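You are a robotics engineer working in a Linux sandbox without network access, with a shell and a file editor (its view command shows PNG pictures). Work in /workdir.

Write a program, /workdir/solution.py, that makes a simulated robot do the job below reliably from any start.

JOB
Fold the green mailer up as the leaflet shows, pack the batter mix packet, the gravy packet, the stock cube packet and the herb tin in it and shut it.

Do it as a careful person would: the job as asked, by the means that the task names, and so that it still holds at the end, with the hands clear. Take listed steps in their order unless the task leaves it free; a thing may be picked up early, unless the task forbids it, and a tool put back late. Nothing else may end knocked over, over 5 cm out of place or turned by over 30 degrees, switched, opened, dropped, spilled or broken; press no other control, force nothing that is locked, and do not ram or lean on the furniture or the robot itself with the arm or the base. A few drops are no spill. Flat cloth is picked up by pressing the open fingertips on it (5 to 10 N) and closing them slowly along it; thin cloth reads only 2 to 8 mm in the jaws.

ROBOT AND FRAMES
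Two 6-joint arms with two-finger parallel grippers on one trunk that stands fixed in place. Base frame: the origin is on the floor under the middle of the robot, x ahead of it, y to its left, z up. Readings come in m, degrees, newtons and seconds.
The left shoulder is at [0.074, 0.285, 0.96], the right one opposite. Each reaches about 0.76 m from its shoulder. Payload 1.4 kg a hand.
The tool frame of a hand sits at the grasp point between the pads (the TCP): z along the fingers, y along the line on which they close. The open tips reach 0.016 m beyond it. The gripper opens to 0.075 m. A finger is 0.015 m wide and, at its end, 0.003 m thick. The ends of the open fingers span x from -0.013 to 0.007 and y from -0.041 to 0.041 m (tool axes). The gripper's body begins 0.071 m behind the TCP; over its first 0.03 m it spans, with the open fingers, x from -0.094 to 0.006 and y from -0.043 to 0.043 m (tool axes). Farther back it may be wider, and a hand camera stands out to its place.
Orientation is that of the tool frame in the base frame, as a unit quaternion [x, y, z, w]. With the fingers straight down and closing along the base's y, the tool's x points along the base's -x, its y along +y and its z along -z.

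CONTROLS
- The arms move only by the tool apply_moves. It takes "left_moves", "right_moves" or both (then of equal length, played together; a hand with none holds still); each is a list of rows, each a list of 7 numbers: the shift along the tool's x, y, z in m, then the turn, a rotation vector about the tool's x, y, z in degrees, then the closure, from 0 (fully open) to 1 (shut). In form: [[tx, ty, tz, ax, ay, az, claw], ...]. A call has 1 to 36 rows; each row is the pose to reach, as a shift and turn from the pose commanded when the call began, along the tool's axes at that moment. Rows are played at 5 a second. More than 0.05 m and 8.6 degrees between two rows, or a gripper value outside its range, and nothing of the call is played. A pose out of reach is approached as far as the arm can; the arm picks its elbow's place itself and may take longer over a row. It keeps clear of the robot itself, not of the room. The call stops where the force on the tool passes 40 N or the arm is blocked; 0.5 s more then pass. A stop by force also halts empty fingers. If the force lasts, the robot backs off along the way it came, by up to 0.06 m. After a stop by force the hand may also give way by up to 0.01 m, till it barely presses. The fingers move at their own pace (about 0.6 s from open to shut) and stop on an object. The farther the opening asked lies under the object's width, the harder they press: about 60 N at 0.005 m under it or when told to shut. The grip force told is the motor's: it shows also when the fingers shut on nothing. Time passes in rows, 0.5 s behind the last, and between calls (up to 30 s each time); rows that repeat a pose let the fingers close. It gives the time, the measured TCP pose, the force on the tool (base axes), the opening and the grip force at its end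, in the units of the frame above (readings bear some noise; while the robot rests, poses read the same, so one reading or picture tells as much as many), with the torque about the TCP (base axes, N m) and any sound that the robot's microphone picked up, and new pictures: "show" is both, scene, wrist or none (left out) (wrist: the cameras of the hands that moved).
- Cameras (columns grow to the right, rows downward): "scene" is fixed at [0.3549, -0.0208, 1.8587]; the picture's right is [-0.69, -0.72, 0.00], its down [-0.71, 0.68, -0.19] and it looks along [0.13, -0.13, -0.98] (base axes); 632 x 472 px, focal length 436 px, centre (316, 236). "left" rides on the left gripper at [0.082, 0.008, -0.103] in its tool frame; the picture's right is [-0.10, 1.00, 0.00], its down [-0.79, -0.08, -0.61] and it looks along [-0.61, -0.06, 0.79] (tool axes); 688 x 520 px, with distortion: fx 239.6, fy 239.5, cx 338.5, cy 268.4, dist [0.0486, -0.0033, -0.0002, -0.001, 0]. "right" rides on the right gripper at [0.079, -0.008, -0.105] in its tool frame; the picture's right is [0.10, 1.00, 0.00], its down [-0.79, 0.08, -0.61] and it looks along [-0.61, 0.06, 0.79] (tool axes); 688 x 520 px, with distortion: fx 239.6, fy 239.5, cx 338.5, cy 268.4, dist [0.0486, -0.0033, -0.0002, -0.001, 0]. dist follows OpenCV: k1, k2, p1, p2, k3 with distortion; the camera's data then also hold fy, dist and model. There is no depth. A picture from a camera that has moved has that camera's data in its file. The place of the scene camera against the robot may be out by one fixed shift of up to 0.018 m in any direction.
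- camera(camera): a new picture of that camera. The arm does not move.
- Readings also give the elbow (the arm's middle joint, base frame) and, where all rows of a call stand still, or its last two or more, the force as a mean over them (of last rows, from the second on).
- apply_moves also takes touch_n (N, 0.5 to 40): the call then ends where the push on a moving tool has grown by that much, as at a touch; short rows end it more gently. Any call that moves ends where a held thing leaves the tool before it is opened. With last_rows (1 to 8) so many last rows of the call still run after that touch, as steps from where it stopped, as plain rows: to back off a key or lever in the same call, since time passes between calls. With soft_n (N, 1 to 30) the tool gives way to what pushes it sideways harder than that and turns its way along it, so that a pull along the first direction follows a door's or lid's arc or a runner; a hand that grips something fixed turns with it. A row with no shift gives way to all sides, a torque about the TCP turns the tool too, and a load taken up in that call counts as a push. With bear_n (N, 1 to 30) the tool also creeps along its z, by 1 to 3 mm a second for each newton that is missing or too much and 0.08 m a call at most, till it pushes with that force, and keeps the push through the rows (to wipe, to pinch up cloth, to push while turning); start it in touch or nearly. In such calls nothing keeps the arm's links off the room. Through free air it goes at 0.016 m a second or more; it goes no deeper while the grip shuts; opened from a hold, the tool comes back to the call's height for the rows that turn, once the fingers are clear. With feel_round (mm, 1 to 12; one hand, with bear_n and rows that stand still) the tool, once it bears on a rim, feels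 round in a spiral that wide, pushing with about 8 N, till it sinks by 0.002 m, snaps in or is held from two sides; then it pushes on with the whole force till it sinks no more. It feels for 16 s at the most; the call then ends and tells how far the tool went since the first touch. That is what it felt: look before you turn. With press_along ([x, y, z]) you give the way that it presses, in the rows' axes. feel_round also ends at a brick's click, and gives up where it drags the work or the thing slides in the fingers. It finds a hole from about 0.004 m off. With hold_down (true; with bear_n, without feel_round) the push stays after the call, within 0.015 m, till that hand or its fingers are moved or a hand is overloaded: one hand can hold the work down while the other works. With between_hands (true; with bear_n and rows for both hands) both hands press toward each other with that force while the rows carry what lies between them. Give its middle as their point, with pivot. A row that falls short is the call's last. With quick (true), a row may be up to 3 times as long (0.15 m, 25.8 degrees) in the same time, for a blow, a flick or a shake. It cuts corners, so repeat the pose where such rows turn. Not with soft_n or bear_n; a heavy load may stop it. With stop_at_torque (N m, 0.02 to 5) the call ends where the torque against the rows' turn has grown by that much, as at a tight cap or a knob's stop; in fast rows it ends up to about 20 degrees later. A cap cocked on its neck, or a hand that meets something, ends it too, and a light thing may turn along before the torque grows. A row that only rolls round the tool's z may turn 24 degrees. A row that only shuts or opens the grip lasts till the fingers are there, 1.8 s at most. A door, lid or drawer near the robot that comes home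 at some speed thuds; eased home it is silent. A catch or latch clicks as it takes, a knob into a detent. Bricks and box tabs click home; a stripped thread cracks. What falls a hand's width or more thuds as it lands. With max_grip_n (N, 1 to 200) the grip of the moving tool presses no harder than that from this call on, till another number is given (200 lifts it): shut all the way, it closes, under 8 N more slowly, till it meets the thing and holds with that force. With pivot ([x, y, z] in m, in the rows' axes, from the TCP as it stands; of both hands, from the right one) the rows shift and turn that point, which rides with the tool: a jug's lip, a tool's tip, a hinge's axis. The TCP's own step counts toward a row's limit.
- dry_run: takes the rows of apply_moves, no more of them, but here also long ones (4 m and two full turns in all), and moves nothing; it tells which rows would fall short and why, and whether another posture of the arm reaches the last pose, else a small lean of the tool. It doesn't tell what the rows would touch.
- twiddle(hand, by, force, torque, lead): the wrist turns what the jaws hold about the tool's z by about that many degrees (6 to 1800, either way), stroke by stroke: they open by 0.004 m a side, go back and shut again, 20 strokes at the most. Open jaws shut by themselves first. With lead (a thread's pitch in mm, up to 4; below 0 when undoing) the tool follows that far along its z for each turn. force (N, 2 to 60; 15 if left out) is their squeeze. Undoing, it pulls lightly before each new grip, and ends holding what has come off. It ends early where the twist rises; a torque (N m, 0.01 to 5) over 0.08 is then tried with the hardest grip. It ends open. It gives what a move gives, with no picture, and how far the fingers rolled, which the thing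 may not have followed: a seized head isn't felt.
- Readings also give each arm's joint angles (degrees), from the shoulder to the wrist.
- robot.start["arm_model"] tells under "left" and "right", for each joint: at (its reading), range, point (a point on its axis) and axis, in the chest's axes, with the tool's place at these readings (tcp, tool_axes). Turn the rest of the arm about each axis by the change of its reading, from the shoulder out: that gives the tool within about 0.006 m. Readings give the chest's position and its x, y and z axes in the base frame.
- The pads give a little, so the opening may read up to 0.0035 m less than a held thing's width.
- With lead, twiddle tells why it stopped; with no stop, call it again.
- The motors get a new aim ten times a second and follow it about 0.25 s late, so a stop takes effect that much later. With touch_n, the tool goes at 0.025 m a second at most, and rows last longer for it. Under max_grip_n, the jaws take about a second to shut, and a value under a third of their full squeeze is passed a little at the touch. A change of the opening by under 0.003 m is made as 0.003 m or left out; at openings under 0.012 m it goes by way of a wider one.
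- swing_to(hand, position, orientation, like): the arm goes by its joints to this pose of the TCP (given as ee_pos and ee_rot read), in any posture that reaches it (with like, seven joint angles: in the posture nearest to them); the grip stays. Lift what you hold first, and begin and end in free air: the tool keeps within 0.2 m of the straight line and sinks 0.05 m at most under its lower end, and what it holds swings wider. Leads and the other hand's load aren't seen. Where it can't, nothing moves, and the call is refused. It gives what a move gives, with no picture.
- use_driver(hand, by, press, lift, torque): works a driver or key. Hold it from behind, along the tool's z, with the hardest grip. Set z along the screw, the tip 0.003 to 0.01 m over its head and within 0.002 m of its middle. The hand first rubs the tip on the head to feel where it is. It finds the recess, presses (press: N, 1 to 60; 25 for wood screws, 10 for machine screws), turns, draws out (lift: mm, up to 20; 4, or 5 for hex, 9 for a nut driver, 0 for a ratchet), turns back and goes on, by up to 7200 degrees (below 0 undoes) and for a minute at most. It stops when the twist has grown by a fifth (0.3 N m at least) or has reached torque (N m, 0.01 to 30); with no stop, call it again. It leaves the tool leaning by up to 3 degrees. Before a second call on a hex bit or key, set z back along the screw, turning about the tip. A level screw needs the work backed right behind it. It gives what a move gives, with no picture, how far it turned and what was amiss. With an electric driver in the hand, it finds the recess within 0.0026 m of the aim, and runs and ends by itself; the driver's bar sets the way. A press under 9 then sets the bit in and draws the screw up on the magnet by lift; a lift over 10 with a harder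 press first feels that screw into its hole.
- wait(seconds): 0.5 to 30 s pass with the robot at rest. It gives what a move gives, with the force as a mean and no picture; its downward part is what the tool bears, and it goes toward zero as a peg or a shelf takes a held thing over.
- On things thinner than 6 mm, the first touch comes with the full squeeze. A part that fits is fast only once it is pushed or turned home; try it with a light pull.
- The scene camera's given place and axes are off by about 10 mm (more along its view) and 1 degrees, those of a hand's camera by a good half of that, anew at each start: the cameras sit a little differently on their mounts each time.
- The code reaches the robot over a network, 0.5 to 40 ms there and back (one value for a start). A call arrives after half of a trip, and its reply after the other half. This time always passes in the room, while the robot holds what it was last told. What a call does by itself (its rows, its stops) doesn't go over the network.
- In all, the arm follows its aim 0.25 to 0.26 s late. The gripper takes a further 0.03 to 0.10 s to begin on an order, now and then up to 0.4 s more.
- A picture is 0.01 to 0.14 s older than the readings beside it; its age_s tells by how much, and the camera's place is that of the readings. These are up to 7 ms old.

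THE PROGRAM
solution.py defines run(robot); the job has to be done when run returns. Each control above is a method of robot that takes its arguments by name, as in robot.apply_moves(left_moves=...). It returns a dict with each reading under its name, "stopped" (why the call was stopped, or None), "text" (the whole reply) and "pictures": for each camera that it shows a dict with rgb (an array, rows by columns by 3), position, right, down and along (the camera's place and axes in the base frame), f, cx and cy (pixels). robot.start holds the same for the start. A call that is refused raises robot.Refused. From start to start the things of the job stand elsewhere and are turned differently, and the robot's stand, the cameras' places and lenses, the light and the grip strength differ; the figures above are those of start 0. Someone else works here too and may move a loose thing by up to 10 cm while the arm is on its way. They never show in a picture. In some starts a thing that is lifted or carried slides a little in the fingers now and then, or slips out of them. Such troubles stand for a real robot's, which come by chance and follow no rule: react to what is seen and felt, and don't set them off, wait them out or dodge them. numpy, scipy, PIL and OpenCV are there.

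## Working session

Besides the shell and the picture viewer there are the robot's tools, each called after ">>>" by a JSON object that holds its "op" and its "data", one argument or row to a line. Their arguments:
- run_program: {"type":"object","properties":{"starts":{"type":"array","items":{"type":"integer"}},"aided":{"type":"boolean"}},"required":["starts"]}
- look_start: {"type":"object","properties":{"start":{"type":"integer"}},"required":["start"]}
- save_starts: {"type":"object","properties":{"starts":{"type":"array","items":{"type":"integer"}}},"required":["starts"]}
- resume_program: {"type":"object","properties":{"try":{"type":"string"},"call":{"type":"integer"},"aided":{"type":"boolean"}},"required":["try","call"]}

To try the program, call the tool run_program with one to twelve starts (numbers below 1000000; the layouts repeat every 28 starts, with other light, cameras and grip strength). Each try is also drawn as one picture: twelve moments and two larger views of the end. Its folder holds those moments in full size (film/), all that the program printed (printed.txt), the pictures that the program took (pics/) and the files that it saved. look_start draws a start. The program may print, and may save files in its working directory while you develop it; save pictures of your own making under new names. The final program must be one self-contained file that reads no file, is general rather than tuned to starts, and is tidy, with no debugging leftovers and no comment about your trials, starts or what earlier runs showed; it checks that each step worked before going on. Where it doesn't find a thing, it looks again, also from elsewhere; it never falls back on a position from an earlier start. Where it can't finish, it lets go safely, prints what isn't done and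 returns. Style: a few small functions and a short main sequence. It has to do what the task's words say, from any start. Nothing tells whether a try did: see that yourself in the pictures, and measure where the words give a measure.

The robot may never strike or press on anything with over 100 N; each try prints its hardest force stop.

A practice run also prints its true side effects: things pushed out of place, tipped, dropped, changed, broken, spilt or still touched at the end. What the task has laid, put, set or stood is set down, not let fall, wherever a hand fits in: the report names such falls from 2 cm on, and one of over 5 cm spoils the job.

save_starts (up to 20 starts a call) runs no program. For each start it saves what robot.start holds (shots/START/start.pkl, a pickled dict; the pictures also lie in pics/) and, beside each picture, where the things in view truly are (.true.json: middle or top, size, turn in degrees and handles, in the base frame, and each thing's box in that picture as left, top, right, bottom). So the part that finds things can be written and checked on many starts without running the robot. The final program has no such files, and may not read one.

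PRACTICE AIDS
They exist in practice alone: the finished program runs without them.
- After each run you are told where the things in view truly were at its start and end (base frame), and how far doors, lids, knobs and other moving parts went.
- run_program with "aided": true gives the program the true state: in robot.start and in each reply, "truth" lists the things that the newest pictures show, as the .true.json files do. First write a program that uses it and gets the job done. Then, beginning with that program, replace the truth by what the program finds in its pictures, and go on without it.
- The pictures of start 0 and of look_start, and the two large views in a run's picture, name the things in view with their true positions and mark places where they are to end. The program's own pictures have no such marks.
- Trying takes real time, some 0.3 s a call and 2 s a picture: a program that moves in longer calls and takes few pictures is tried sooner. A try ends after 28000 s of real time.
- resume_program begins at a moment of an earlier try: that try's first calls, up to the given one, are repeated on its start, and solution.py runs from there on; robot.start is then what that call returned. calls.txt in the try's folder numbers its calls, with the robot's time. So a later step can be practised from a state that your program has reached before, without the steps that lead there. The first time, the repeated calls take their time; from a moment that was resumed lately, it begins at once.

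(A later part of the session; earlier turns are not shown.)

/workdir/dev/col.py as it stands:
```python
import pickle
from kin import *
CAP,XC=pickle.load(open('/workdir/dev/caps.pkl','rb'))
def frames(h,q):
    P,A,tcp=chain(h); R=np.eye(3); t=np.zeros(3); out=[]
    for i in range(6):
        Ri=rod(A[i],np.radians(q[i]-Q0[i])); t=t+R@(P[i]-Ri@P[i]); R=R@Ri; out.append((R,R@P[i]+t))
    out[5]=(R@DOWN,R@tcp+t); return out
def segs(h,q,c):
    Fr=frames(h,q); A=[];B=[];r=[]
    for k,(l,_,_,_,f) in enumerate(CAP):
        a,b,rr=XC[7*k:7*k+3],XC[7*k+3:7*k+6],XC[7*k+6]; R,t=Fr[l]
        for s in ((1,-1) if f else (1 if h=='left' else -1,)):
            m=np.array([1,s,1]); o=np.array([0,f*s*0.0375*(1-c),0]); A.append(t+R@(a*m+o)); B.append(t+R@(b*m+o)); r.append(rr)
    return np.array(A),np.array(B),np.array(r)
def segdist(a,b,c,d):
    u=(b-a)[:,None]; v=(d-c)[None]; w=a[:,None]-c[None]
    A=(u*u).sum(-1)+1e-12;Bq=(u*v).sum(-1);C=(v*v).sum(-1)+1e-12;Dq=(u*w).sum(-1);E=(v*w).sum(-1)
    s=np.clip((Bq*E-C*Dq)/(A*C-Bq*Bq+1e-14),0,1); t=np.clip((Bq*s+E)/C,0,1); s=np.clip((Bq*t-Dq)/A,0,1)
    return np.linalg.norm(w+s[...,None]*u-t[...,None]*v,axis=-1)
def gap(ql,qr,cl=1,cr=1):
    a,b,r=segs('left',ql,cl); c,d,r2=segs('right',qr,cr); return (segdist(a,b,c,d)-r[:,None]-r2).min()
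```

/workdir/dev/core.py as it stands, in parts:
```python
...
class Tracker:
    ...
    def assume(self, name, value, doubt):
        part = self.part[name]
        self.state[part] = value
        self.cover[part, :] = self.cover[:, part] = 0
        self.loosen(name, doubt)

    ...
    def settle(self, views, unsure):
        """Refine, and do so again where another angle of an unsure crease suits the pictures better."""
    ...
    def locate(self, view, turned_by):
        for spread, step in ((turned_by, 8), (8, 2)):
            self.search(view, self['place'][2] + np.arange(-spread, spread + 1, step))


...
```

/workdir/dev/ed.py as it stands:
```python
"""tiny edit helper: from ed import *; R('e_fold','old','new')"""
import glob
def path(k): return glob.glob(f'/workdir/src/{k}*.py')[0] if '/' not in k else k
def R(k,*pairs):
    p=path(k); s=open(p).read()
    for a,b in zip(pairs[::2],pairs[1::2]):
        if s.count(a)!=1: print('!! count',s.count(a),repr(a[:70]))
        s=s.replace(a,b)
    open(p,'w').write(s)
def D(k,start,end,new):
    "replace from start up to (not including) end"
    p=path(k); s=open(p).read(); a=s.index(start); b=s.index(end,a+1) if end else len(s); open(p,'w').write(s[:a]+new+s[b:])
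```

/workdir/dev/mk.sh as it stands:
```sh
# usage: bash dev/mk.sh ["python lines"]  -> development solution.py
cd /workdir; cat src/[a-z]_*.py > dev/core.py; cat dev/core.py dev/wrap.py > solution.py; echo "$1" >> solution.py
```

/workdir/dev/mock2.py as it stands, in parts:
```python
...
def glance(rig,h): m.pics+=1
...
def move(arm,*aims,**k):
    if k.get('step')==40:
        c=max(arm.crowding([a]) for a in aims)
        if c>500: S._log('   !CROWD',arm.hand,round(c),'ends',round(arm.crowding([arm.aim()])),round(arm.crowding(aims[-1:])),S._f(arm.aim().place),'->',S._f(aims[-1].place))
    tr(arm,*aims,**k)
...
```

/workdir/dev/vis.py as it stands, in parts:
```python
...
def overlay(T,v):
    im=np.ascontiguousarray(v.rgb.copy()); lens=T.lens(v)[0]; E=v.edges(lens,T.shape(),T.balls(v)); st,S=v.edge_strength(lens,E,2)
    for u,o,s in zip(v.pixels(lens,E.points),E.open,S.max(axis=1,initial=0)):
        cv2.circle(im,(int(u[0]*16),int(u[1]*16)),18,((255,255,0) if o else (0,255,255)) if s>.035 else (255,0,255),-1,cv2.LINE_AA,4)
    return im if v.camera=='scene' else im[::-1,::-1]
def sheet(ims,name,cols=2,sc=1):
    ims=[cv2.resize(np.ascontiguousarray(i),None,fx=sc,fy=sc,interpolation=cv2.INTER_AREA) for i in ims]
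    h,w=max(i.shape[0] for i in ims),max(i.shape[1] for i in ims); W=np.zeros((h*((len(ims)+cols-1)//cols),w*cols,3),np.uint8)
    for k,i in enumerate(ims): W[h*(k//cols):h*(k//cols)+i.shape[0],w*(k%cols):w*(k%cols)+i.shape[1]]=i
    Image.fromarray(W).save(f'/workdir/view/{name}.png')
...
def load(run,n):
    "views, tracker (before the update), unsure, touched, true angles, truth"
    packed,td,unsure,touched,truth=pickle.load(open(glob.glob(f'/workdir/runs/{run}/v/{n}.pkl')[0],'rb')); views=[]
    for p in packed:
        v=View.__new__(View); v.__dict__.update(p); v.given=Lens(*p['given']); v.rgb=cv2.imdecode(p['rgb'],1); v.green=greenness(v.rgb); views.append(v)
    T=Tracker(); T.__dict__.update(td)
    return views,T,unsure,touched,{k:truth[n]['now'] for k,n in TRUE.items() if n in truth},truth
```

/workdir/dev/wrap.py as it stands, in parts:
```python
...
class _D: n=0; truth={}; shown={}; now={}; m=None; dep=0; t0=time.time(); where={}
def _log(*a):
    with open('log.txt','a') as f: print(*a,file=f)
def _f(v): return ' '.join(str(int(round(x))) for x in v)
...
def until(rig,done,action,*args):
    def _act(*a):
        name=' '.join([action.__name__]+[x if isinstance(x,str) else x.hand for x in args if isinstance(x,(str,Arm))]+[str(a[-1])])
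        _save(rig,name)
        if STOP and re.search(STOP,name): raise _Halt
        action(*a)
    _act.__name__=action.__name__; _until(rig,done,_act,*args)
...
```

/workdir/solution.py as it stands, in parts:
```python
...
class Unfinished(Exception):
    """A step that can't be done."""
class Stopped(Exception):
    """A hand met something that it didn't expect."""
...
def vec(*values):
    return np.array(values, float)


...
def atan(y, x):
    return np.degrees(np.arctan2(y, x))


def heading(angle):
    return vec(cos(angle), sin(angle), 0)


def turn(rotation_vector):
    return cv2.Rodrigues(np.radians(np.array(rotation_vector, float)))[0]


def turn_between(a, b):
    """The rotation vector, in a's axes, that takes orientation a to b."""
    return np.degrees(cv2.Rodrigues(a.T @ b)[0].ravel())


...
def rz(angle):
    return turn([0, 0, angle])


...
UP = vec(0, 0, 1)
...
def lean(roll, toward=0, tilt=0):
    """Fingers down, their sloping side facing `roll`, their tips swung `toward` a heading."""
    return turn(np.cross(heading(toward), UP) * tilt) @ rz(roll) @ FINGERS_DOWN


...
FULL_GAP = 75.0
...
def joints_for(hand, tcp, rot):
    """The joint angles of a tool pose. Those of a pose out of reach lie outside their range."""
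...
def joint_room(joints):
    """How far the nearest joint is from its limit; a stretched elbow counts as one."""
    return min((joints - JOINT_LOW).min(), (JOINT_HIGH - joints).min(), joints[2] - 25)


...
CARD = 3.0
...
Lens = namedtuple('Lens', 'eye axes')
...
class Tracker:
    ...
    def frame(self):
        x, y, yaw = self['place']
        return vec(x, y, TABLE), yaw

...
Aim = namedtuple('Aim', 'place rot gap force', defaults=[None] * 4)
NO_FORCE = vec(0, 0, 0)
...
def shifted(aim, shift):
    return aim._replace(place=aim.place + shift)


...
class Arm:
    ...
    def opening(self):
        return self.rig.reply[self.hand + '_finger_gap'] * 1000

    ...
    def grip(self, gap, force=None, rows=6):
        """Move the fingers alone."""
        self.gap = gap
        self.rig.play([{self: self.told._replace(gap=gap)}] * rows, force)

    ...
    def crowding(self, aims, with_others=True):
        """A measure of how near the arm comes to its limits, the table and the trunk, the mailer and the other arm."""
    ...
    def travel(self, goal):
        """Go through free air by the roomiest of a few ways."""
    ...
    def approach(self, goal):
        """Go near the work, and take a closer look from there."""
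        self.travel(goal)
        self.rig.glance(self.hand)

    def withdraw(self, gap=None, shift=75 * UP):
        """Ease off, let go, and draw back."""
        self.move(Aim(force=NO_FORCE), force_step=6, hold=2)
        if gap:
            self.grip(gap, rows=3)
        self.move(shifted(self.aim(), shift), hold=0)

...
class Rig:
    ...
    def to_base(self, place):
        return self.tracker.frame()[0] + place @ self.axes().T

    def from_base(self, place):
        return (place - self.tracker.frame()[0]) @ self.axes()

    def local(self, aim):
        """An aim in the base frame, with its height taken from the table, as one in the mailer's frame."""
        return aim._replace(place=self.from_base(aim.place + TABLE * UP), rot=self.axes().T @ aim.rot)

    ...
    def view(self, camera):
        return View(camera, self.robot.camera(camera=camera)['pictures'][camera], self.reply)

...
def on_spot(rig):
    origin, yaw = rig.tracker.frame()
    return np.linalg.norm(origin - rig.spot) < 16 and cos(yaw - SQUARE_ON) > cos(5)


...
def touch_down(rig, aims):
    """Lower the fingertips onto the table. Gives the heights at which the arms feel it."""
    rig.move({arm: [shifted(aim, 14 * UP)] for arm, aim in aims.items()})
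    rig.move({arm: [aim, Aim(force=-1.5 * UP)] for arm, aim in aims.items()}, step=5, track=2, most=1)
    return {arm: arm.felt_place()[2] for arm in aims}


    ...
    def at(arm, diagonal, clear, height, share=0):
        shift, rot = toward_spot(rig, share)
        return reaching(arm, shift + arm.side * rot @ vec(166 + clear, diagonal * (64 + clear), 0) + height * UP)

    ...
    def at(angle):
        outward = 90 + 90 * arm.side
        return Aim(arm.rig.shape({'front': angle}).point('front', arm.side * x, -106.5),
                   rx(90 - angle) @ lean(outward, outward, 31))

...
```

View /workdir/view/tables.png

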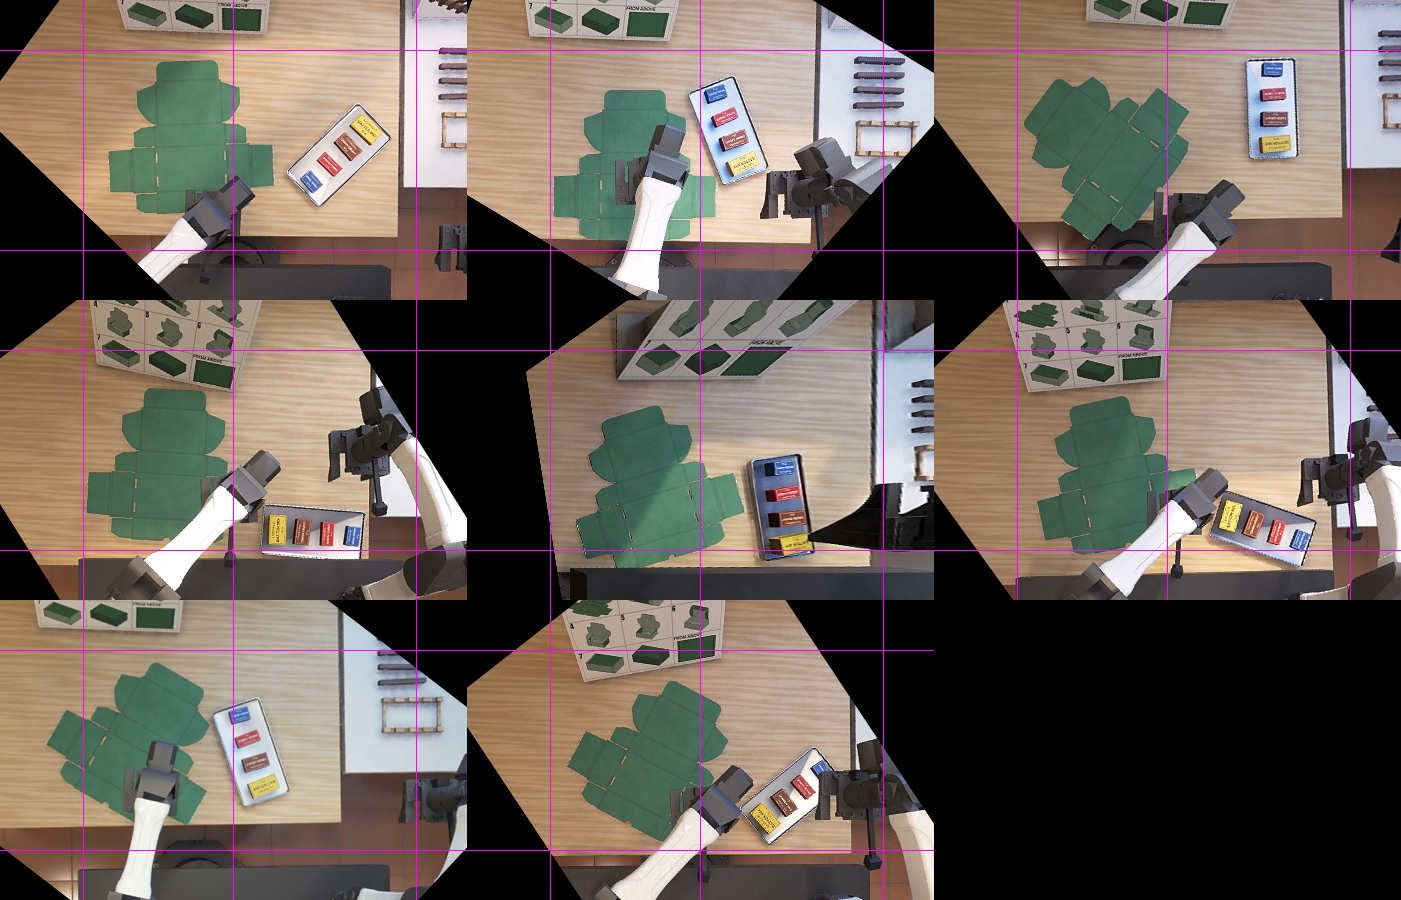

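```bash
cd /workdir; cat > src/f_pack.py <<'E'


# ---------------------------------------------------------------- finding the things to pack

Item = namedtuple('Item', 'name size pinkness warmth slot')
ITEMS = (
    Item('batter mix packet', (85, 48, 22), (-9, -0.12), (0.14, 9), (-36, -22)),
    Item('gravy packet', (75, 42, 21), (0.1, 0.38), (0.04, 9), (41, 33)),
    Item('stock cube packet', (70, 34, 19), (0.33, 9), (0.1, 9), (-43, 35)),
    Item('herb tin', (58, 40, 20), (-0.02, 9), (-9, -0.33), (49, -24)),
)
CELL = 1.5


def likeness(view, lens, item, plane, reach):
    """A map of a plane: 1 where the picture has the item's colour, and -1 where it hasn't."""
    cells = np.dstack(np.meshgrid(*(np.arange(-half, half + 0.1, CELL) for half in reach)))
    pixels = np.float32(view.pixels(lens, plane.place + cells @ plane.rot.T[:2]))
    unlettered = cv2.morphologyEx(cv2.remap(view.rgb, pixels, None, cv2.INTER_LINEAR), cv2.MORPH_OPEN,
                                  cv2.getStructuringElement(cv2.MORPH_ELLIPSE, (7, 7)))
    red, green, blue = cv2.split(np.log(unlettered + np.float32(60)))
    margins = [np.minimum(tint - low, high - tint) for tint, (low, high) in
               ((red - 2 * green + blue, item.pinkness), (red - blue, item.warmth))]
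    return np.clip(np.minimum(*margins) / 0.04, -1, 1)


def stencil(item, yaw, eye):
    """Plus on the item's top and minus round it, leaving out where the eye sees its sides and their mirror image."""
    top = vec((1, 1), (-1, 1), (-1, -1), (1, -1)) * item.size[:2] / 2 @ rz(-yaw)[:2, :2]
    mirrored = top + np.clip((eye[:2] - top) * 2 * item.size[2] / (eye[2] + 2 * item.size[2]), -45, 45)
    on_top, outline = np.zeros((2, 141, 141), np.float32)
    for picture, corners in ((on_top, top), (outline, np.r_[top, mirrored])):
        cv2.fillConvexPoly(picture, cv2.convexHull(np.int32((corners / CELL + 70) * 16)), 1, shift=4)
    ring = cv2.dilate(outline, np.ones((11, 11))) - outline
    return (on_top / on_top.sum() - ring / ring.sum()) / 2


def find(rig, view, item, plane, reach):
    """The place and turn of the item's top, if the picture shows it within reach of a level plane's middle."""
    eye, axes = rig.tracker.lens(view)[0]
    lens = Lens(rig.from_base(eye), rig.axes().T @ axes)
    for reach, yaws in ((reach, range(-90, 90, 10)), ((24, 24), range(-14, 15))):
        evidence, fits = likeness(view, lens, item, plane, vec(*reach) + 70 * CELL), []
        for yaw in yaws:
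            weights = stencil(item, yaw, (lens.eye - plane.place) @ plane.rot)
            _, score, _, cell = cv2.minMaxLoc(cv2.matchTemplate(evidence, weights, cv2.TM_CCORR))
            fits.append((score, yaw, cell))
        score, yaw, cell = max(fits)
        plane = Aim(plane.place + plane.rot[:, :2] @ (vec(*cell) * CELL - reach), plane.rot @ rz(yaw))
    return plane if score > 0.55 else None


LOOKOUTS = (((400, -130, 170), (60, 20, 15)), ((420, -280, 190), (0, 0, 0)), ((520, -200, 190), (20, 10, 35)),
            ((330, 0, 190), (50, 50, 15)), ((330, -420, 190), (-30, -30, 0)))


def search(rig, item, first=0):
    """Look for an item all over the table, from one place after another."""
    for place, leaning in LOOKOUTS[first:] + LOOKOUTS[:first]:
        rig.right.travel(rig.local(Aim(vec(*place), lean(*leaning), FULL_GAP)))
        for camera in ('right', 'scene'):
            top = find(rig, rig.view(camera), item, rig.local(Aim(vec(500, -60, 24), np.eye(3))), (300, 480))
            if top:
                return top
    raise Unfinished(f"the {item.name} isn't to be seen")


# ---------------------------------------------------------------- packing

EASY_REACH = 545


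def astride_item(arm, place, rolls, crosswise, gap):
    """The jaws at a place, as near upright as the arm's reach and the room allow; None if it is out of reach."""
    options = [(abs(tilt - 12) + 3 * abs(cross), Aim(place, turn(heading(roll) * cross) @ lean(roll, roll, tilt), gap))
               for roll in rolls for cross in crosswise for tilt in range(-12, 37, 4)]
    options = [(cost + arm.crowding([shifted(aim, 60 * UP)], False) / 10, aim) for cost, aim in options
               if min(joint_room(arm.plain_joints(shifted(aim, height * UP))) for height in (0, 60)) > 4]
    return min(options, key=lambda option: option[0], default=(0, None))[1]


def taking(arm, item, top):
    """The open jaws astride an item or, if it is too far off for that, the shut ones on its top."""
    yaw, (_, bearing) = atan(top.rot[1, 0], top.rot[0, 0]), arm.from_shoulder(top.place)
    return (astride_item(arm, top.place * [1, 1, 0], (yaw, yaw + 180), range(-8, 9, 4), item.size[1] + 20)
            or Aim(top.place, lean(bearing + 70, bearing, 50), 0))


def close_in(rig, item, top):
    """Go over an item till the hand's camera shows it right below. Gives the aim that takes it."""
    arm, aim = rig.right, taking(rig.right, item, top)
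    for _ in range(4):
        arm.travel(shifted(aim, 25 * UP - 40 * aim.rot[:, 2]))
        last, top = top, find(rig, rig.view('right'), item, top, (150, 150))
        if not top:
            break
        if np.linalg.norm(top.place - last.place) < 10 and abs(turn_between(last.rot, top.rot)[2]) < 8:
            return Aim(aim.place + top.place - last.place, top.rot @ last.rot.T @ aim.rot, aim.gap)
        aim = taking(arm, item, top)
    raise Stopped(f"the {item.name} isn't where it was seen")


def draw_nearer(arm, aim):
    distance, bearing = arm.from_shoulder(aim.place)
    touch_down(arm.rig, {arm: aim})
    arm.move(Aim(force=-4 * UP), Aim(aim.place - heading(bearing) * (distance - EASY_REACH + 30)), step=8, track=3, most=2)
    arm.withdraw()


def check_hold(arm, item):
    if abs(arm.opening() - item.size[1]) > 7:
        raise Stopped(f"the {item.name} isn't in the jaws")


def pick_up(arm, item, aim):
    height = touch_down(arm.rig, {arm: shifted(aim, 3 * UP)})[arm]
    if height > 19:
        raise Stopped(f"the fingers don't get down beside the {item.name}")
    arm.move(Aim(aim.place + (height + 2) * UP, force=NO_FORCE))
    arm.grip(0, 12)
    arm.move(shifted(arm.aim(), 55 * UP), step=15)
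    check_hold(arm, item)


def set_in(arm, item):
    """Lower the item into its slot, the hand leaning away from the lid."""
    slot = vec(*item.slot, CARD)
    aim = astride_item(arm, slot, [180], [-14 * (slot[1] > 0)], 0) or Aim(slot, lean(180, 150, 30), 0)
    arm.travel(Aim(vec(190, 0, 95), aim.rot, 0))
    check_hold(arm, item)
    arm.move(shifted(aim, -95 * aim.rot[:, 2]))
    arm.rig.glance(arm.hand)
    check_hold(arm, item)
    arm.move(shifted(aim, -45 * aim.rot[:, 2]), step=15, track=2, hold=2)
    touch_down(arm.rig, {arm: aim})
    arm.withdraw(arm.opening() + 10, -100 * aim.rot[:, 2])


def pack_item(rig, item, effort):
    aim = close_in(rig, item, search(rig, item, effort))
    if not aim.gap:
        return draw_nearer(rig.right, aim)
    pick_up(rig.right, item, aim)
    set_in(rig.right, item)


def is_packed(rig, item):
    rig.right.approach(Aim(vec(-55, -10, 115), lean(180, 170, 20), FULL_GAP))
    return bool(find(rig, rig.view('right'), item, Aim(vec(*item.slot, 24), np.eye(3)), (9, 9)))


def pack(rig):
    """Bring the mailer within the right hand's reach, and pack first what is easy to reach."""
    folding_spot, rig.spot = rig.spot, rig.spot - vec(0, 130, 0)
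    until(rig, lambda: on_spot(rig), carry_to_spot)
    for item in sorted(ITEMS, key=lambda item: max(rig.right.from_shoulder(search(rig, item).place)[0], EASY_REACH)):
        until(rig, lambda: is_packed(rig, item), pack_item, item)
    rig.spot = folding_spot
E
cd dev; python3 - <<'E'
from ed import *
R('d',"""    def joints_at(self, aim):""","""    def from_shoulder(self, place):
        \"\"\"How far off a place is, and in which direction.\"\"\"
        away = place - self.rig.from_base(vec(60, -300 * self.side, 0))
        return np.hypot(*away[:2]), atan(away[1], away[0])

    def plain_joints(self, aim):
        return joints_for(self.hand, self.rig.to_base(aim.place - aim.rot @ self.point), self.rig.axes() @ aim.rot)

    def joints_at(self, aim):""",
"""            joints = joints_for(self.hand, self.rig.to_base(aim.place - aim.rot @ self.point), self.rig.axes() @ aim.rot)
""","""            joints = self.plain_joints(aim)
""")
R('e',"""    away = arm.rig.axes().T @ (arm.rig.to_base(place) - vec(60, -300 * arm.side, 0))
    bearing = atan(away[1], away[0])
    return Aim(place, lean(bearing, bearing, np.interp(np.hypot(*away[:2]), [420, 620], [0, 42])), 0)""",
"""    distance, bearing = arm.from_shoulder(place)
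    return Aim(place, lean(bearing, bearing, np.interp(distance, [420, 620], [0, 42])), 0)""")
R('g',"""    ("fold the lid's wings",""","""    ('pack the packets and the tin', pack),
    ("fold the lid's wings",""")
R('/workdir/dev/wrap.py',"RESUME=STOP=None;","""_find=find
def find(rig,view,item,plane,reach):
    sc=[]; mm=cv2.minMaxLoc
    def spy(a): r=mm(a); sc.append(r[1]); return r
    cv2.minMaxLoc=spy
    try: top=_find(rig,view,item,plane,reach)
    finally: cv2.minMaxLoc=mm
    t=f'#{_D.n} FIND {view.camera[0]} {item.name[:5]} {max(sc[-29:]):.2f}'; x=_D.truth.get(item.name)
    if top:
        yaw=atan(top.rot[1,0],top.rot[0,0]); t+=f' at({_f(top.place[:2])} {yaw:.0f})'
        if x: t+=f" err({_f(rig.to_base(top.place)[:2]-1000*vec(*x['centre'][:2]))} {(yaw+rig.tracker.frame()[1]-x['yaw']+90)%180-90:.0f})"
    m=_D.truth.get('green mailer')
    if x and m and reach[0]<30 and top: t+=f" PACK off({_f((rz(-m['yaw'])@(vec(*x['centre'])-m['centre'])*1000-vec(*item.slot,item.size[2]/2+1.5)))} y{(x['yaw']-m['yaw']+90)%180-90:.0f} t{x['tilt']})"
    os.makedirs('f',exist_ok=True); cv2.imwrite(f'f/{_D.n}_{item.name[:4]}.png',view.rgb[...,::-1])
    _log(t); return top
RESUME=STOP=None;""",
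"[x if isinstance(x,str) else x.hand for x in args if isinstance(x,(str,Arm))]","[x if isinstance(x,str) else x.hand if isinstance(x,Arm) else x.name[:5] for x in args if isinstance(x,(str,Arm,Item))]")
E
cd ..; bash dev/mk.sh "RESUME='/workdir/runs/104_start9/st/533.pkl'; STOP=r' [2]\$|STEP fold the lid'"; python3 -c "
import ast;ast.parse(open('solution.py').read())"; timeout 300 python3 dev/mock2.py 9; cat /tmp/mock/log.txt | head -40
```

```text
EXC AttributeError("'Mock' object has no attribute 'camera'") [('<lambda>', 1639), ('search', 1545), ('view', 849), ('call', 1695)]
mock done 21 calls 4 pictures 32 s
== #533 carry_to_spot 0 t=742 real=0
#536 grip_front l(-41 -71 37) e(-1 -4 -4) F(1 1 0) g38 
#537 grip l(-41 -71 37) e(-1 -4 -4) F(1 1 0) g0
#538 grip_front l(-47 -84 24) e(-7 -17 -17) F(1 1 0) g0 
#548 carry_to_spot l(84 -71 43) e(0 0 0) F(1 1 0) g0 
#549 withdraw<carry_to_spot l(-40 -76 32) e(0 -9 -11) F(1 1 0) g0 
EXC AttributeError("'Mock' object has no attribute 'camera'") [('<lambda>', 1639), ('search', 1545), ('view', 849), ('call', 1695)]
```

>>> {"op": "resume_program", "data": {
  "try": "104_start9",
  "call": 533,
  "aided": true
}}

```text
start 9: the program ran to its end; ended at 928 s after 146 calls; force stops 0; side effects: kit box flap is still touched; picture: runs/109_start9/film.png
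truly, at the start (base frame, m): green mailer middle [0.304, 0.133, 0.741], turned -74.0 degrees; batter mix packet middle [0.22, -0.234, 0.755], turned 101.0 degrees; green mailer inside top [0.307, 0.134, 0.743], turned -74.0 degrees; gravy packet middle [0.293, -0.224, 0.754], turned 96.0 degrees; stock cube packet middle [0.366, -0.213, 0.753], turned 100.0 degrees; herb tin middle [0.44, -0.202, 0.754], turned 95.0 degrees; green mailer front wall middle [0.209, 0.105, 0.741], turned to 0.0 degrees (shut 90.0, open 0.0); green mailer right front ear middle [0.248, -0.024, 0.741], turned to -0.0 degrees (shut 90.0, open 0.0); green mailer right outer wall middle [0.343, -0.003, 0.741], turned to 0.0 degrees (shut 90.0, open 0.0); small steel tray middle [0.327, -0.219, 0.746], turned 98.0 degrees; green mailer right wall top middle [0.353, -0.037, 0.741], turned to 0.0 degrees (shut 90.0, open 0.0); green mailer back wall middle [0.399, 0.161, 0.741], turned to -0.0 degrees (shut 90.0, open 0.0); green mailer right inner wall middle [0.363, -0.071, 0.741], turned to 0.0 degrees (shut 90.0, open 0.0); green mailer right back ear middle [0.435, 0.031, 0.741], turned to 0.0 degrees (shut 90.0, open 0.0); green mailer left front ear middle [0.172, 0.234, 0.741], turned to -0.0 degrees (shut 90.0, open 0.0); green mailer left outer wall middle [0.264, 0.268, 0.741], turned to 0.0 degrees (shut 90.0, open 0.0)
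truly, at the end (base frame, m): green mailer middle [0.339, 0.173, 0.741], turned -71.0 degrees; batter mix packet middle [0.309, 0.2, 0.754], turned -73.0 degrees; green mailer inside top [0.343, 0.175, 0.743], turned -71.0 degrees; gravy packet middle [0.381, 0.144, 0.753], turned 109.0 degrees; stock cube packet middle [0.361, -0.215, 0.753], turned 100.0 degrees; herb tin middle [0.434, -0.205, 0.754], turned 95.0 degrees; green mailer tuck flap middle [0.41, 0.198, 0.965], turned to -0.8 degrees (shut 90.0, open 0.0); green mailer lid middle [0.406, 0.197, 0.871], turned to -1.8 degrees (shut 90.0, open 0.0); green mailer left lid wing middle [0.367, 0.312, 0.873], turned to -3.2 degrees (shut 90.0, open 0.0); green mailer left wall top middle [0.304, 0.273, 0.807], turned to 81.3 degrees (shut 90.0, open 0.0); green mailer left inner wall middle [0.306, 0.269, 0.776], turned to 98.0 degrees (shut 90.0, open 0.0); green mailer left outer wall middle [0.303, 0.276, 0.774], turned to 89.6 degrees (shut 90.0, open 0.0); green mailer back wall middle [0.402, 0.196, 0.774], turned to 89.2 degrees (shut 90.0, open 0.0); small steel tray middle [0.321, -0.221, 0.746], turned 98.0 degrees; green mailer front wall middle [0.276, 0.151, 0.774], turned to 89.4 degrees (shut 90.0, open 0.0); green mailer right lid wing middle [0.447, 0.083, 0.873], turned to -1.5 degrees (shut 90.0, open 0.0)
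truly, parts that move: green mailer front wall turns from 90 (shut) to 0 (open) degrees: 0 at the start, 0 to 89.4 on the way, 89.4 at the end; green mailer right front ear turns from 90 (shut) to 0 (open) degrees: -0 at the start, -0 to 89.6 on the way, 89.6 at the end; green mailer right outer wall turns from 90 (shut) to 0 (open) degrees: 0 at the start, 0 to 89.6 on the way, 89.6 at the end; green mailer right wall top turns from 90 (shut) to 0 (open) degrees: 0 at the start, 0 to 82.4 on the way, 82.4 at the end; green mailer back wall turns from 90 (shut) to 0 (open) degrees: -0 at the start, -0 to 89.5 on the way, 89.2 at the end; green mailer right inner wall turns from 90 (shut) to 0 (open) degrees: 0 at the start, 0 to 96.9 on the way, 96.9 at the end; green mailer right back ear turns from 90 (shut) to 0 (open) degrees: 0 at the start, 0 to 89.6 on the way, 89.6 at the end; green mailer left front ear turns from 90 (shut) to 0 (open) degrees: -0 at the start, -0 to 89.6 on the way, 89.6 at the end
Stopped in pack_item: the batter mix packet isn't in the jaws
Stopped in pack_item: the gravy packet isn't where it was seen
EXC Stopped("the pictures don't show the mailer as expected") [('run', 1783), ('pack', 1640), ('look_it_over', 959), ('look', 866)]
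```

```bash
cd /workdir; cut -c1-150 runs/109_start9/log.txt
```

```text
== #533 carry_to_spot 0 t=742 real=1
#535 LOOK l 0.70 d(2 0 0) err(6 -10 -1)
#538 grip_front l(-39 -64 41) e(1 3 -1) F(0 1 1) g38 
#539 grip l(-40 -67 39) e(0 1 -3) F(0 0 2) g2
#540 grip_front l(-40 -67 39) e(0 0 -3) F(0 -1 4) g2 
#550 carry_to_spot l(86 -69 43) e(1 2 0) F(-1 -1 -1) g2 M+(121 -2 2 t1) 
#558 LOOK slr 0.80 at(382 51 -89) err(3 -12 -1) RFe~81/90
#560 FIND r batte 0.05
#561 FIND s batte 0.94 at(294 -172 10) err(-6 -10 0)
#563 FIND r gravy 0.09
#564 FIND s gravy 0.70 at(255 -99 3) err(-8 18 -2)
#566 FIND r stock 0.45
#567 FIND s stock 0.00
#569 FIND r stock 0.88 at(277 -28 9) err(-8 -13 0)
#571 FIND r herb  0.90 at(268 54 9) err(-2 -14 5)
#573 LOOK r 0.71 d(2 1 -2) err(3 -12 -1)
#574 FIND r batte 0.00
== #574 pack_item batte 0 t=790 real=66
#576 FIND r batte 0.05
#577 FIND s batte 0.94 at(294 -172 10) err(-6 -10 0)
#579 FIND r batte 0.86 at(291 -172 10) err(-7 -8 0)
#580 touch_down r(288 -174 19) e(-3 -2 2) F(0 0 0) g67 batte(233 -226 30 98 74) 
#583 touch_down r(289 -172 9) e(-2 0 6) F(4 -2 18) g67 batte(238 -226 28 98 90) 
#584 pick_up r(287 -173 12) e(-4 0 1) F(0 0 -1) g67 
#585 grip r(287 -173 12) e(-4 0 2) F(0 0 -1) g22 batte(220 -230 29 102 97)
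#586 pick_up r(287 -175 69) e(-4 -2 4) F(0 0 -2) g22 batte(218 -230 85 102 97) 
#588 travel<stand_back r(203 -42 146) e(3 -2 -4) F(0 1 -2) g22 batte(342 -157 158 -112 84) 
#591 LOOK slr 0.68 at(382 52 -89) err(3 -11 -1) RFe~81/90
   !#592 heard thud
#592 travel<approach r(-55 -13 114) e(0 -3 -1) F(3 -2 -1) g75 batte(399 -107 11 -172 0) 
#593 LOOK r 0.69 d(1 1 -1) err(3 -11 -1)
#594 FIND r batte 0.00
== #594 pack_item batte 1 t=822 real=103
#596 FIND r batte 0.97 at(177 10 95) err(-4 -18 -2)
#598 FIND r batte 0.95 at(171 6 96) err(-8 -12 -1)
#599 touch_down r(173 4 16) e(2 -2 -1) F(0 1 0) g69 M+(2 3 3 t0) 
#602 touch_down r(171 6 5) e(0 0 2) F(0 -1 5) g69 
#603 pick_up r(171 7 6) e(0 0 -1) F(0 0 4) g69 
#604 grip r(172 7 6) e(1 0 -1) F(-1 2 0) g50
#605 pick_up r(174 3 61) e(3 -3 -1) F(1 1 -2) g49 batte(395 -111 60 -172 12) gravy(288 -226 14 96 0) stock(361 -215 13 100 0) herb (434 -205 14 95 0) 
#606 travel<set_in r(191 -1 95) e(1 -1 0) F(0 1 1) g49 batte(385 -122 95 -88 12) 
#607 set_in r(-14 -26 94) e(2 -4 -2) F(3 -3 -1) g49 batte(352 81 93 -88 13) 
#608 LOOK r 0.45 d(0 0 0) err(-2 -9 -4)
#611 LOOK slr 0.73 at(386 49 -86) err(2 -12 -1) RFe~81/90
#614 set_in r(-25 -22 45) e(1 0 -2) F(0 -1 -1) g49 batte(359 87 45 -85 12) 
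#615 touch_down r(-30 -24 18) e(6 -2 1) F(4 -2 1) g49 batte(357 91 18 -85 11) 
#618 touch_down r(-35 -22 8) e(1 0 5) F(0 0 8) g47 batte(360 95 14 -86 0) 
#621 withdraw<set_in r(-17 -20 99) e(-2 2 -1) F(1 1 0) g57 M+(-1 -6 1 t0) batte(354 95 14 -85 0) 
#626 LOOK slr 0.82 at(378 49 -85) err(1 -12 -1) RFe~81/90 RBe~82/90
#628 LOOK r 0.89 d(0 0 0) err(1 -12 -1)
#629 FIND r batte 0.98 at(-36 -19 -1) err(3 -11 -1) PACK off(0 3 1 y-1 t0)
#631 LOOK r 0.92 d(0 0 0) err(2 -12 -1)
#632 FIND r gravy 0.00
== #632 pack_item gravy 0 t=871 real=168
#634 FIND r gravy 0.06
#635 FIND s gravy 0.60 at(241 -121 143) err(-11 25 -38)
#637 FIND r gravy 0.85 at(276 -117 -179) err(-4 -9 0)
#639 FIND r gravy 0.94 at(279 -117 -180) err(-4 -12 -1)
#640 touch_down r(280 -119 18) e(2 -2 1) F(1 1 1) g63 
#643 touch_down r(280 -117 5) e(1 0 2) F(0 2 12) g63 
#644 pick_up r(280 -117 6) e(1 0 -1) F(1 1 0) g63 
#645 grip r(279 -119 6) e(0 -1 -1) F(1 0 0) g41
#646 pick_up r(280 -119 62) e(1 -2 0) F(0 0 -1) g41 gravy(285 -226 70 95 0) 
#647 travel<set_in r(192 -4 95) e(2 -4 0) F(1 -1 0) g41 gravy(389 -127 103 96 13) 
#648 set_in r(64 5 91) e(3 -5 -3) F(1 -1 0) g41 gravy(385 2 99 96 14) 
#649 LOOK r 0.81 d(1 -1 0) err(2 -11 -1)
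#652 set_in r(48 24 47) e(-3 2 1) F(1 -3 1) g41 gravy(403 20 55 96 14) 
#653 touch_down r(46 26 13) e(5 -7 -4) F(1 -2 0) g41 gravy(405 22 22 96 13) 
#656 touch_down r(44 28 8) e(3 -5 5) F(2 -3 10) g41 gravy(407 24 18 96 14) 
#659 withdraw<set_in r(59 16 103) e(-3 7 5) F(-2 1 0) g51 gravy(410 24 13 96 0) 
#664 LOOK slr 0.79 at(379 49 -85) err(3 -12 -1) RFe~82/90
#666 LOOK r 0.88 d(0 -1 -1) err(3 -12 -1)
#667 FIND r gravy 0.30
== #667 pack_item gravy 1 t=911 real=222
#669 FIND r gravy 0.63 at(35 24 1) err(-4 -8 0)
#670 travel<close_in r(49 55 86) e(5 31 22) F(7 0 6) g63 M+(-111 2 19 t3) Lid=-5 RW=-9 batte(300 186 19 -67 3) gravy(377 139 16 115 3) IK!1
#671 FIND r gravy 0.18
#672 withdraw<let_go r(44 49 82) e(1 25 18) F(3 -1 5) g63 M+(-3 -1 1 t5) RW=-5 
#674 withdraw<let_go r(42 30 139) e(-1 6 0) F(1 0 0) g75 M+(-6 11 -6 t0) RW=-2 batte(307 200 14 -72 0) gravy(380 145 13 110 0) 
#676 travel<stand_back r(203 -37 150) e(3 3 0) F(-1 1 0) g51 Lid=-2 
#679 LOOK slr 0.22 0.20 at(369 69 -75) err(30 -104 -4) RFe~82/90
EXC Stopped("the pictures don't show the mailer as expected") [('run', 1783), ('pack', 1640), ('look_it_over', 959), ('look', 866)]
```

```bash
cd /workdir/dev; python3 - <<'E'
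from vis import *
ims=[cv2.imread(glob.glob(f'/workdir/runs/109_start9/f/{n}_*.png')[0])[::-1,::-1,::-1] for n in (579,639,667,669)]
views,T,*_=load('109_start9',679); ims+=[overlay(T,v) for v in views[:1]]
views,T,*_=load('109_start9',649); ims+=[overlay(T,v) for v in views[:1]]
sheet(ims,'p',3,.85)
E
```

```text
(no output)
```

View /workdir/view/p.png

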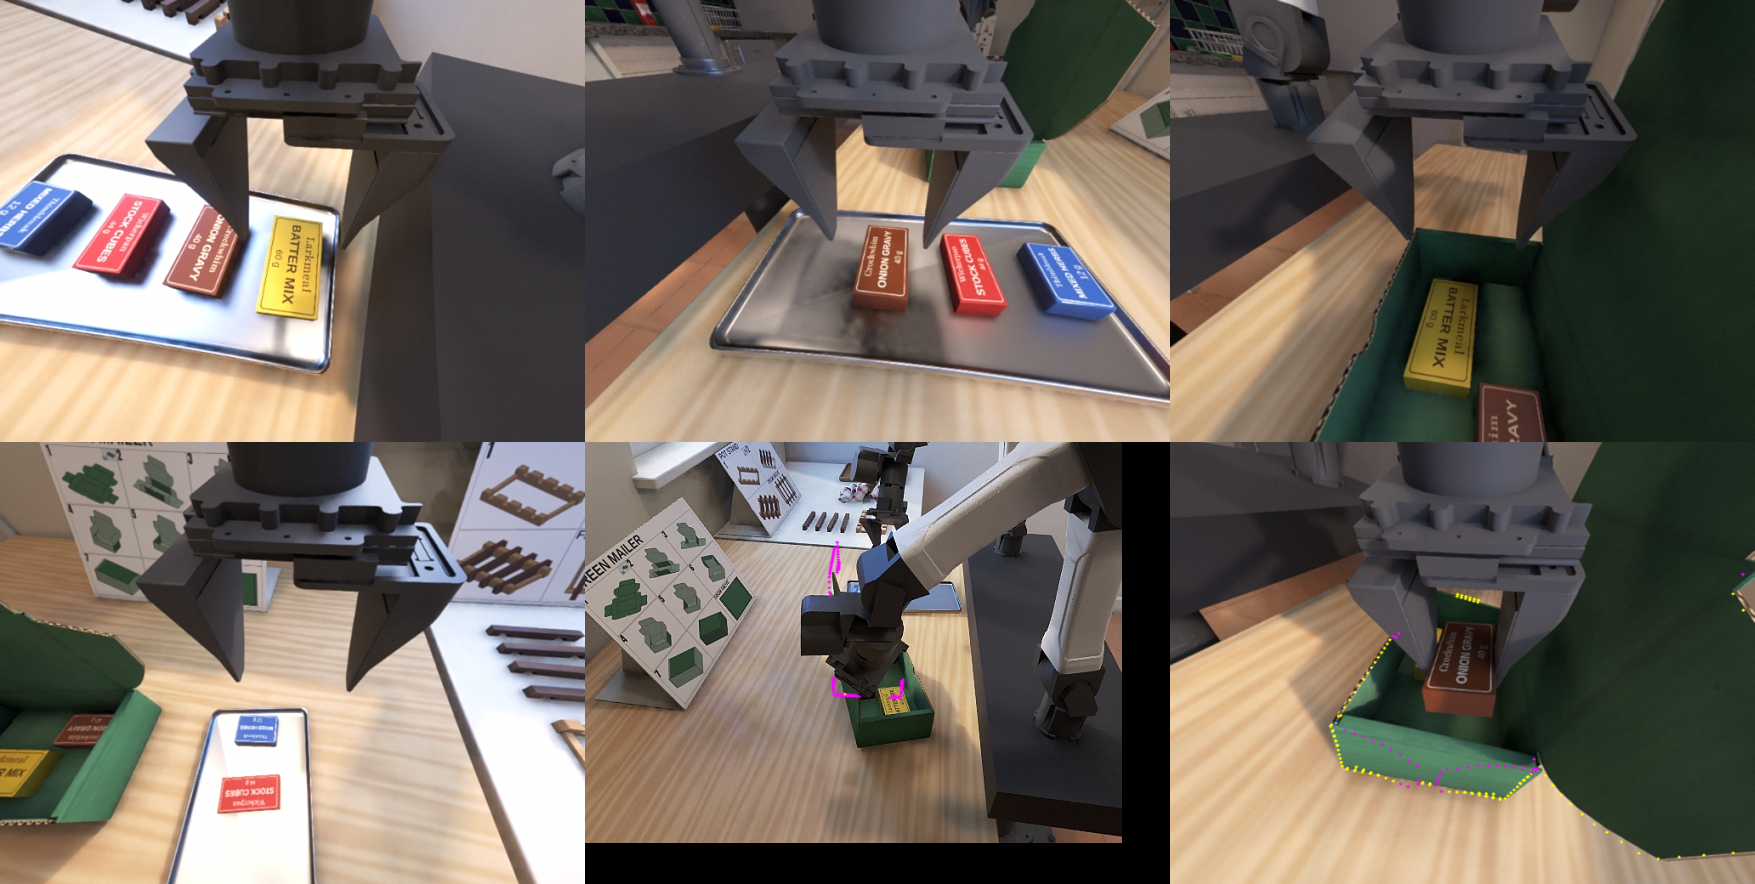

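```bash
cd /workdir/dev; python3 - <<'E'
from vis import *
views,T,unsure,touched,ang,truth=load('109_start9',679)
print(truth['green mailer'])
T.locate(views[0],48); print(T['place']); ims=[overlay(T,v) for v in views]
print(T.settle(views,[]),T['place']); ims+=[overlay(T,v) for v in views]
sheet(ims,'p',3,.85)
for off in ((0,0,0),(15,0,0),(0,20,0),(0,-30,0),(0,0,10),(0,0,-15),(20,-20,-10)):
    views,T,*_=load('109_start9',679); T.assume('place',vec(342,161,-72)+off,vec(20,20,5)); print(off,T.settle(views,[]),T['place'])
E
```

```text
{'name': 'green mailer', 'centre': [0.339, 0.173, 0.741], 'size': [0.216, 0.133, 0.003], 'yaw': -71.0, 'tilt': 0, 'foot_top_z': [0.74, 0.743]}
[ 791.4     6.32 -117.38]
0.19115734720416125 [793.67 -48.54 -97.19]
(0, 0, 0) 0.7477203647416414 [343.74 162.44 -72.14]
(15, 0, 0) 0.7477203647416414 [343.78 162.43 -72.14]
(0, 20, 0) 0.7477203647416414 [343.72 162.54 -72.13]
(0, -30, 0) 0.7465857359635811 [343.75 162.3  -72.15]
(0, 0, 10) 0.7484756097560976 [343.73 162.49 -72.11]
(0, 0, -15) 0.7503805175038052 [343.73 162.37 -72.2 ]
(20, -20, -10) 0.7454545454545455 [343.8  162.28 -72.19]
```

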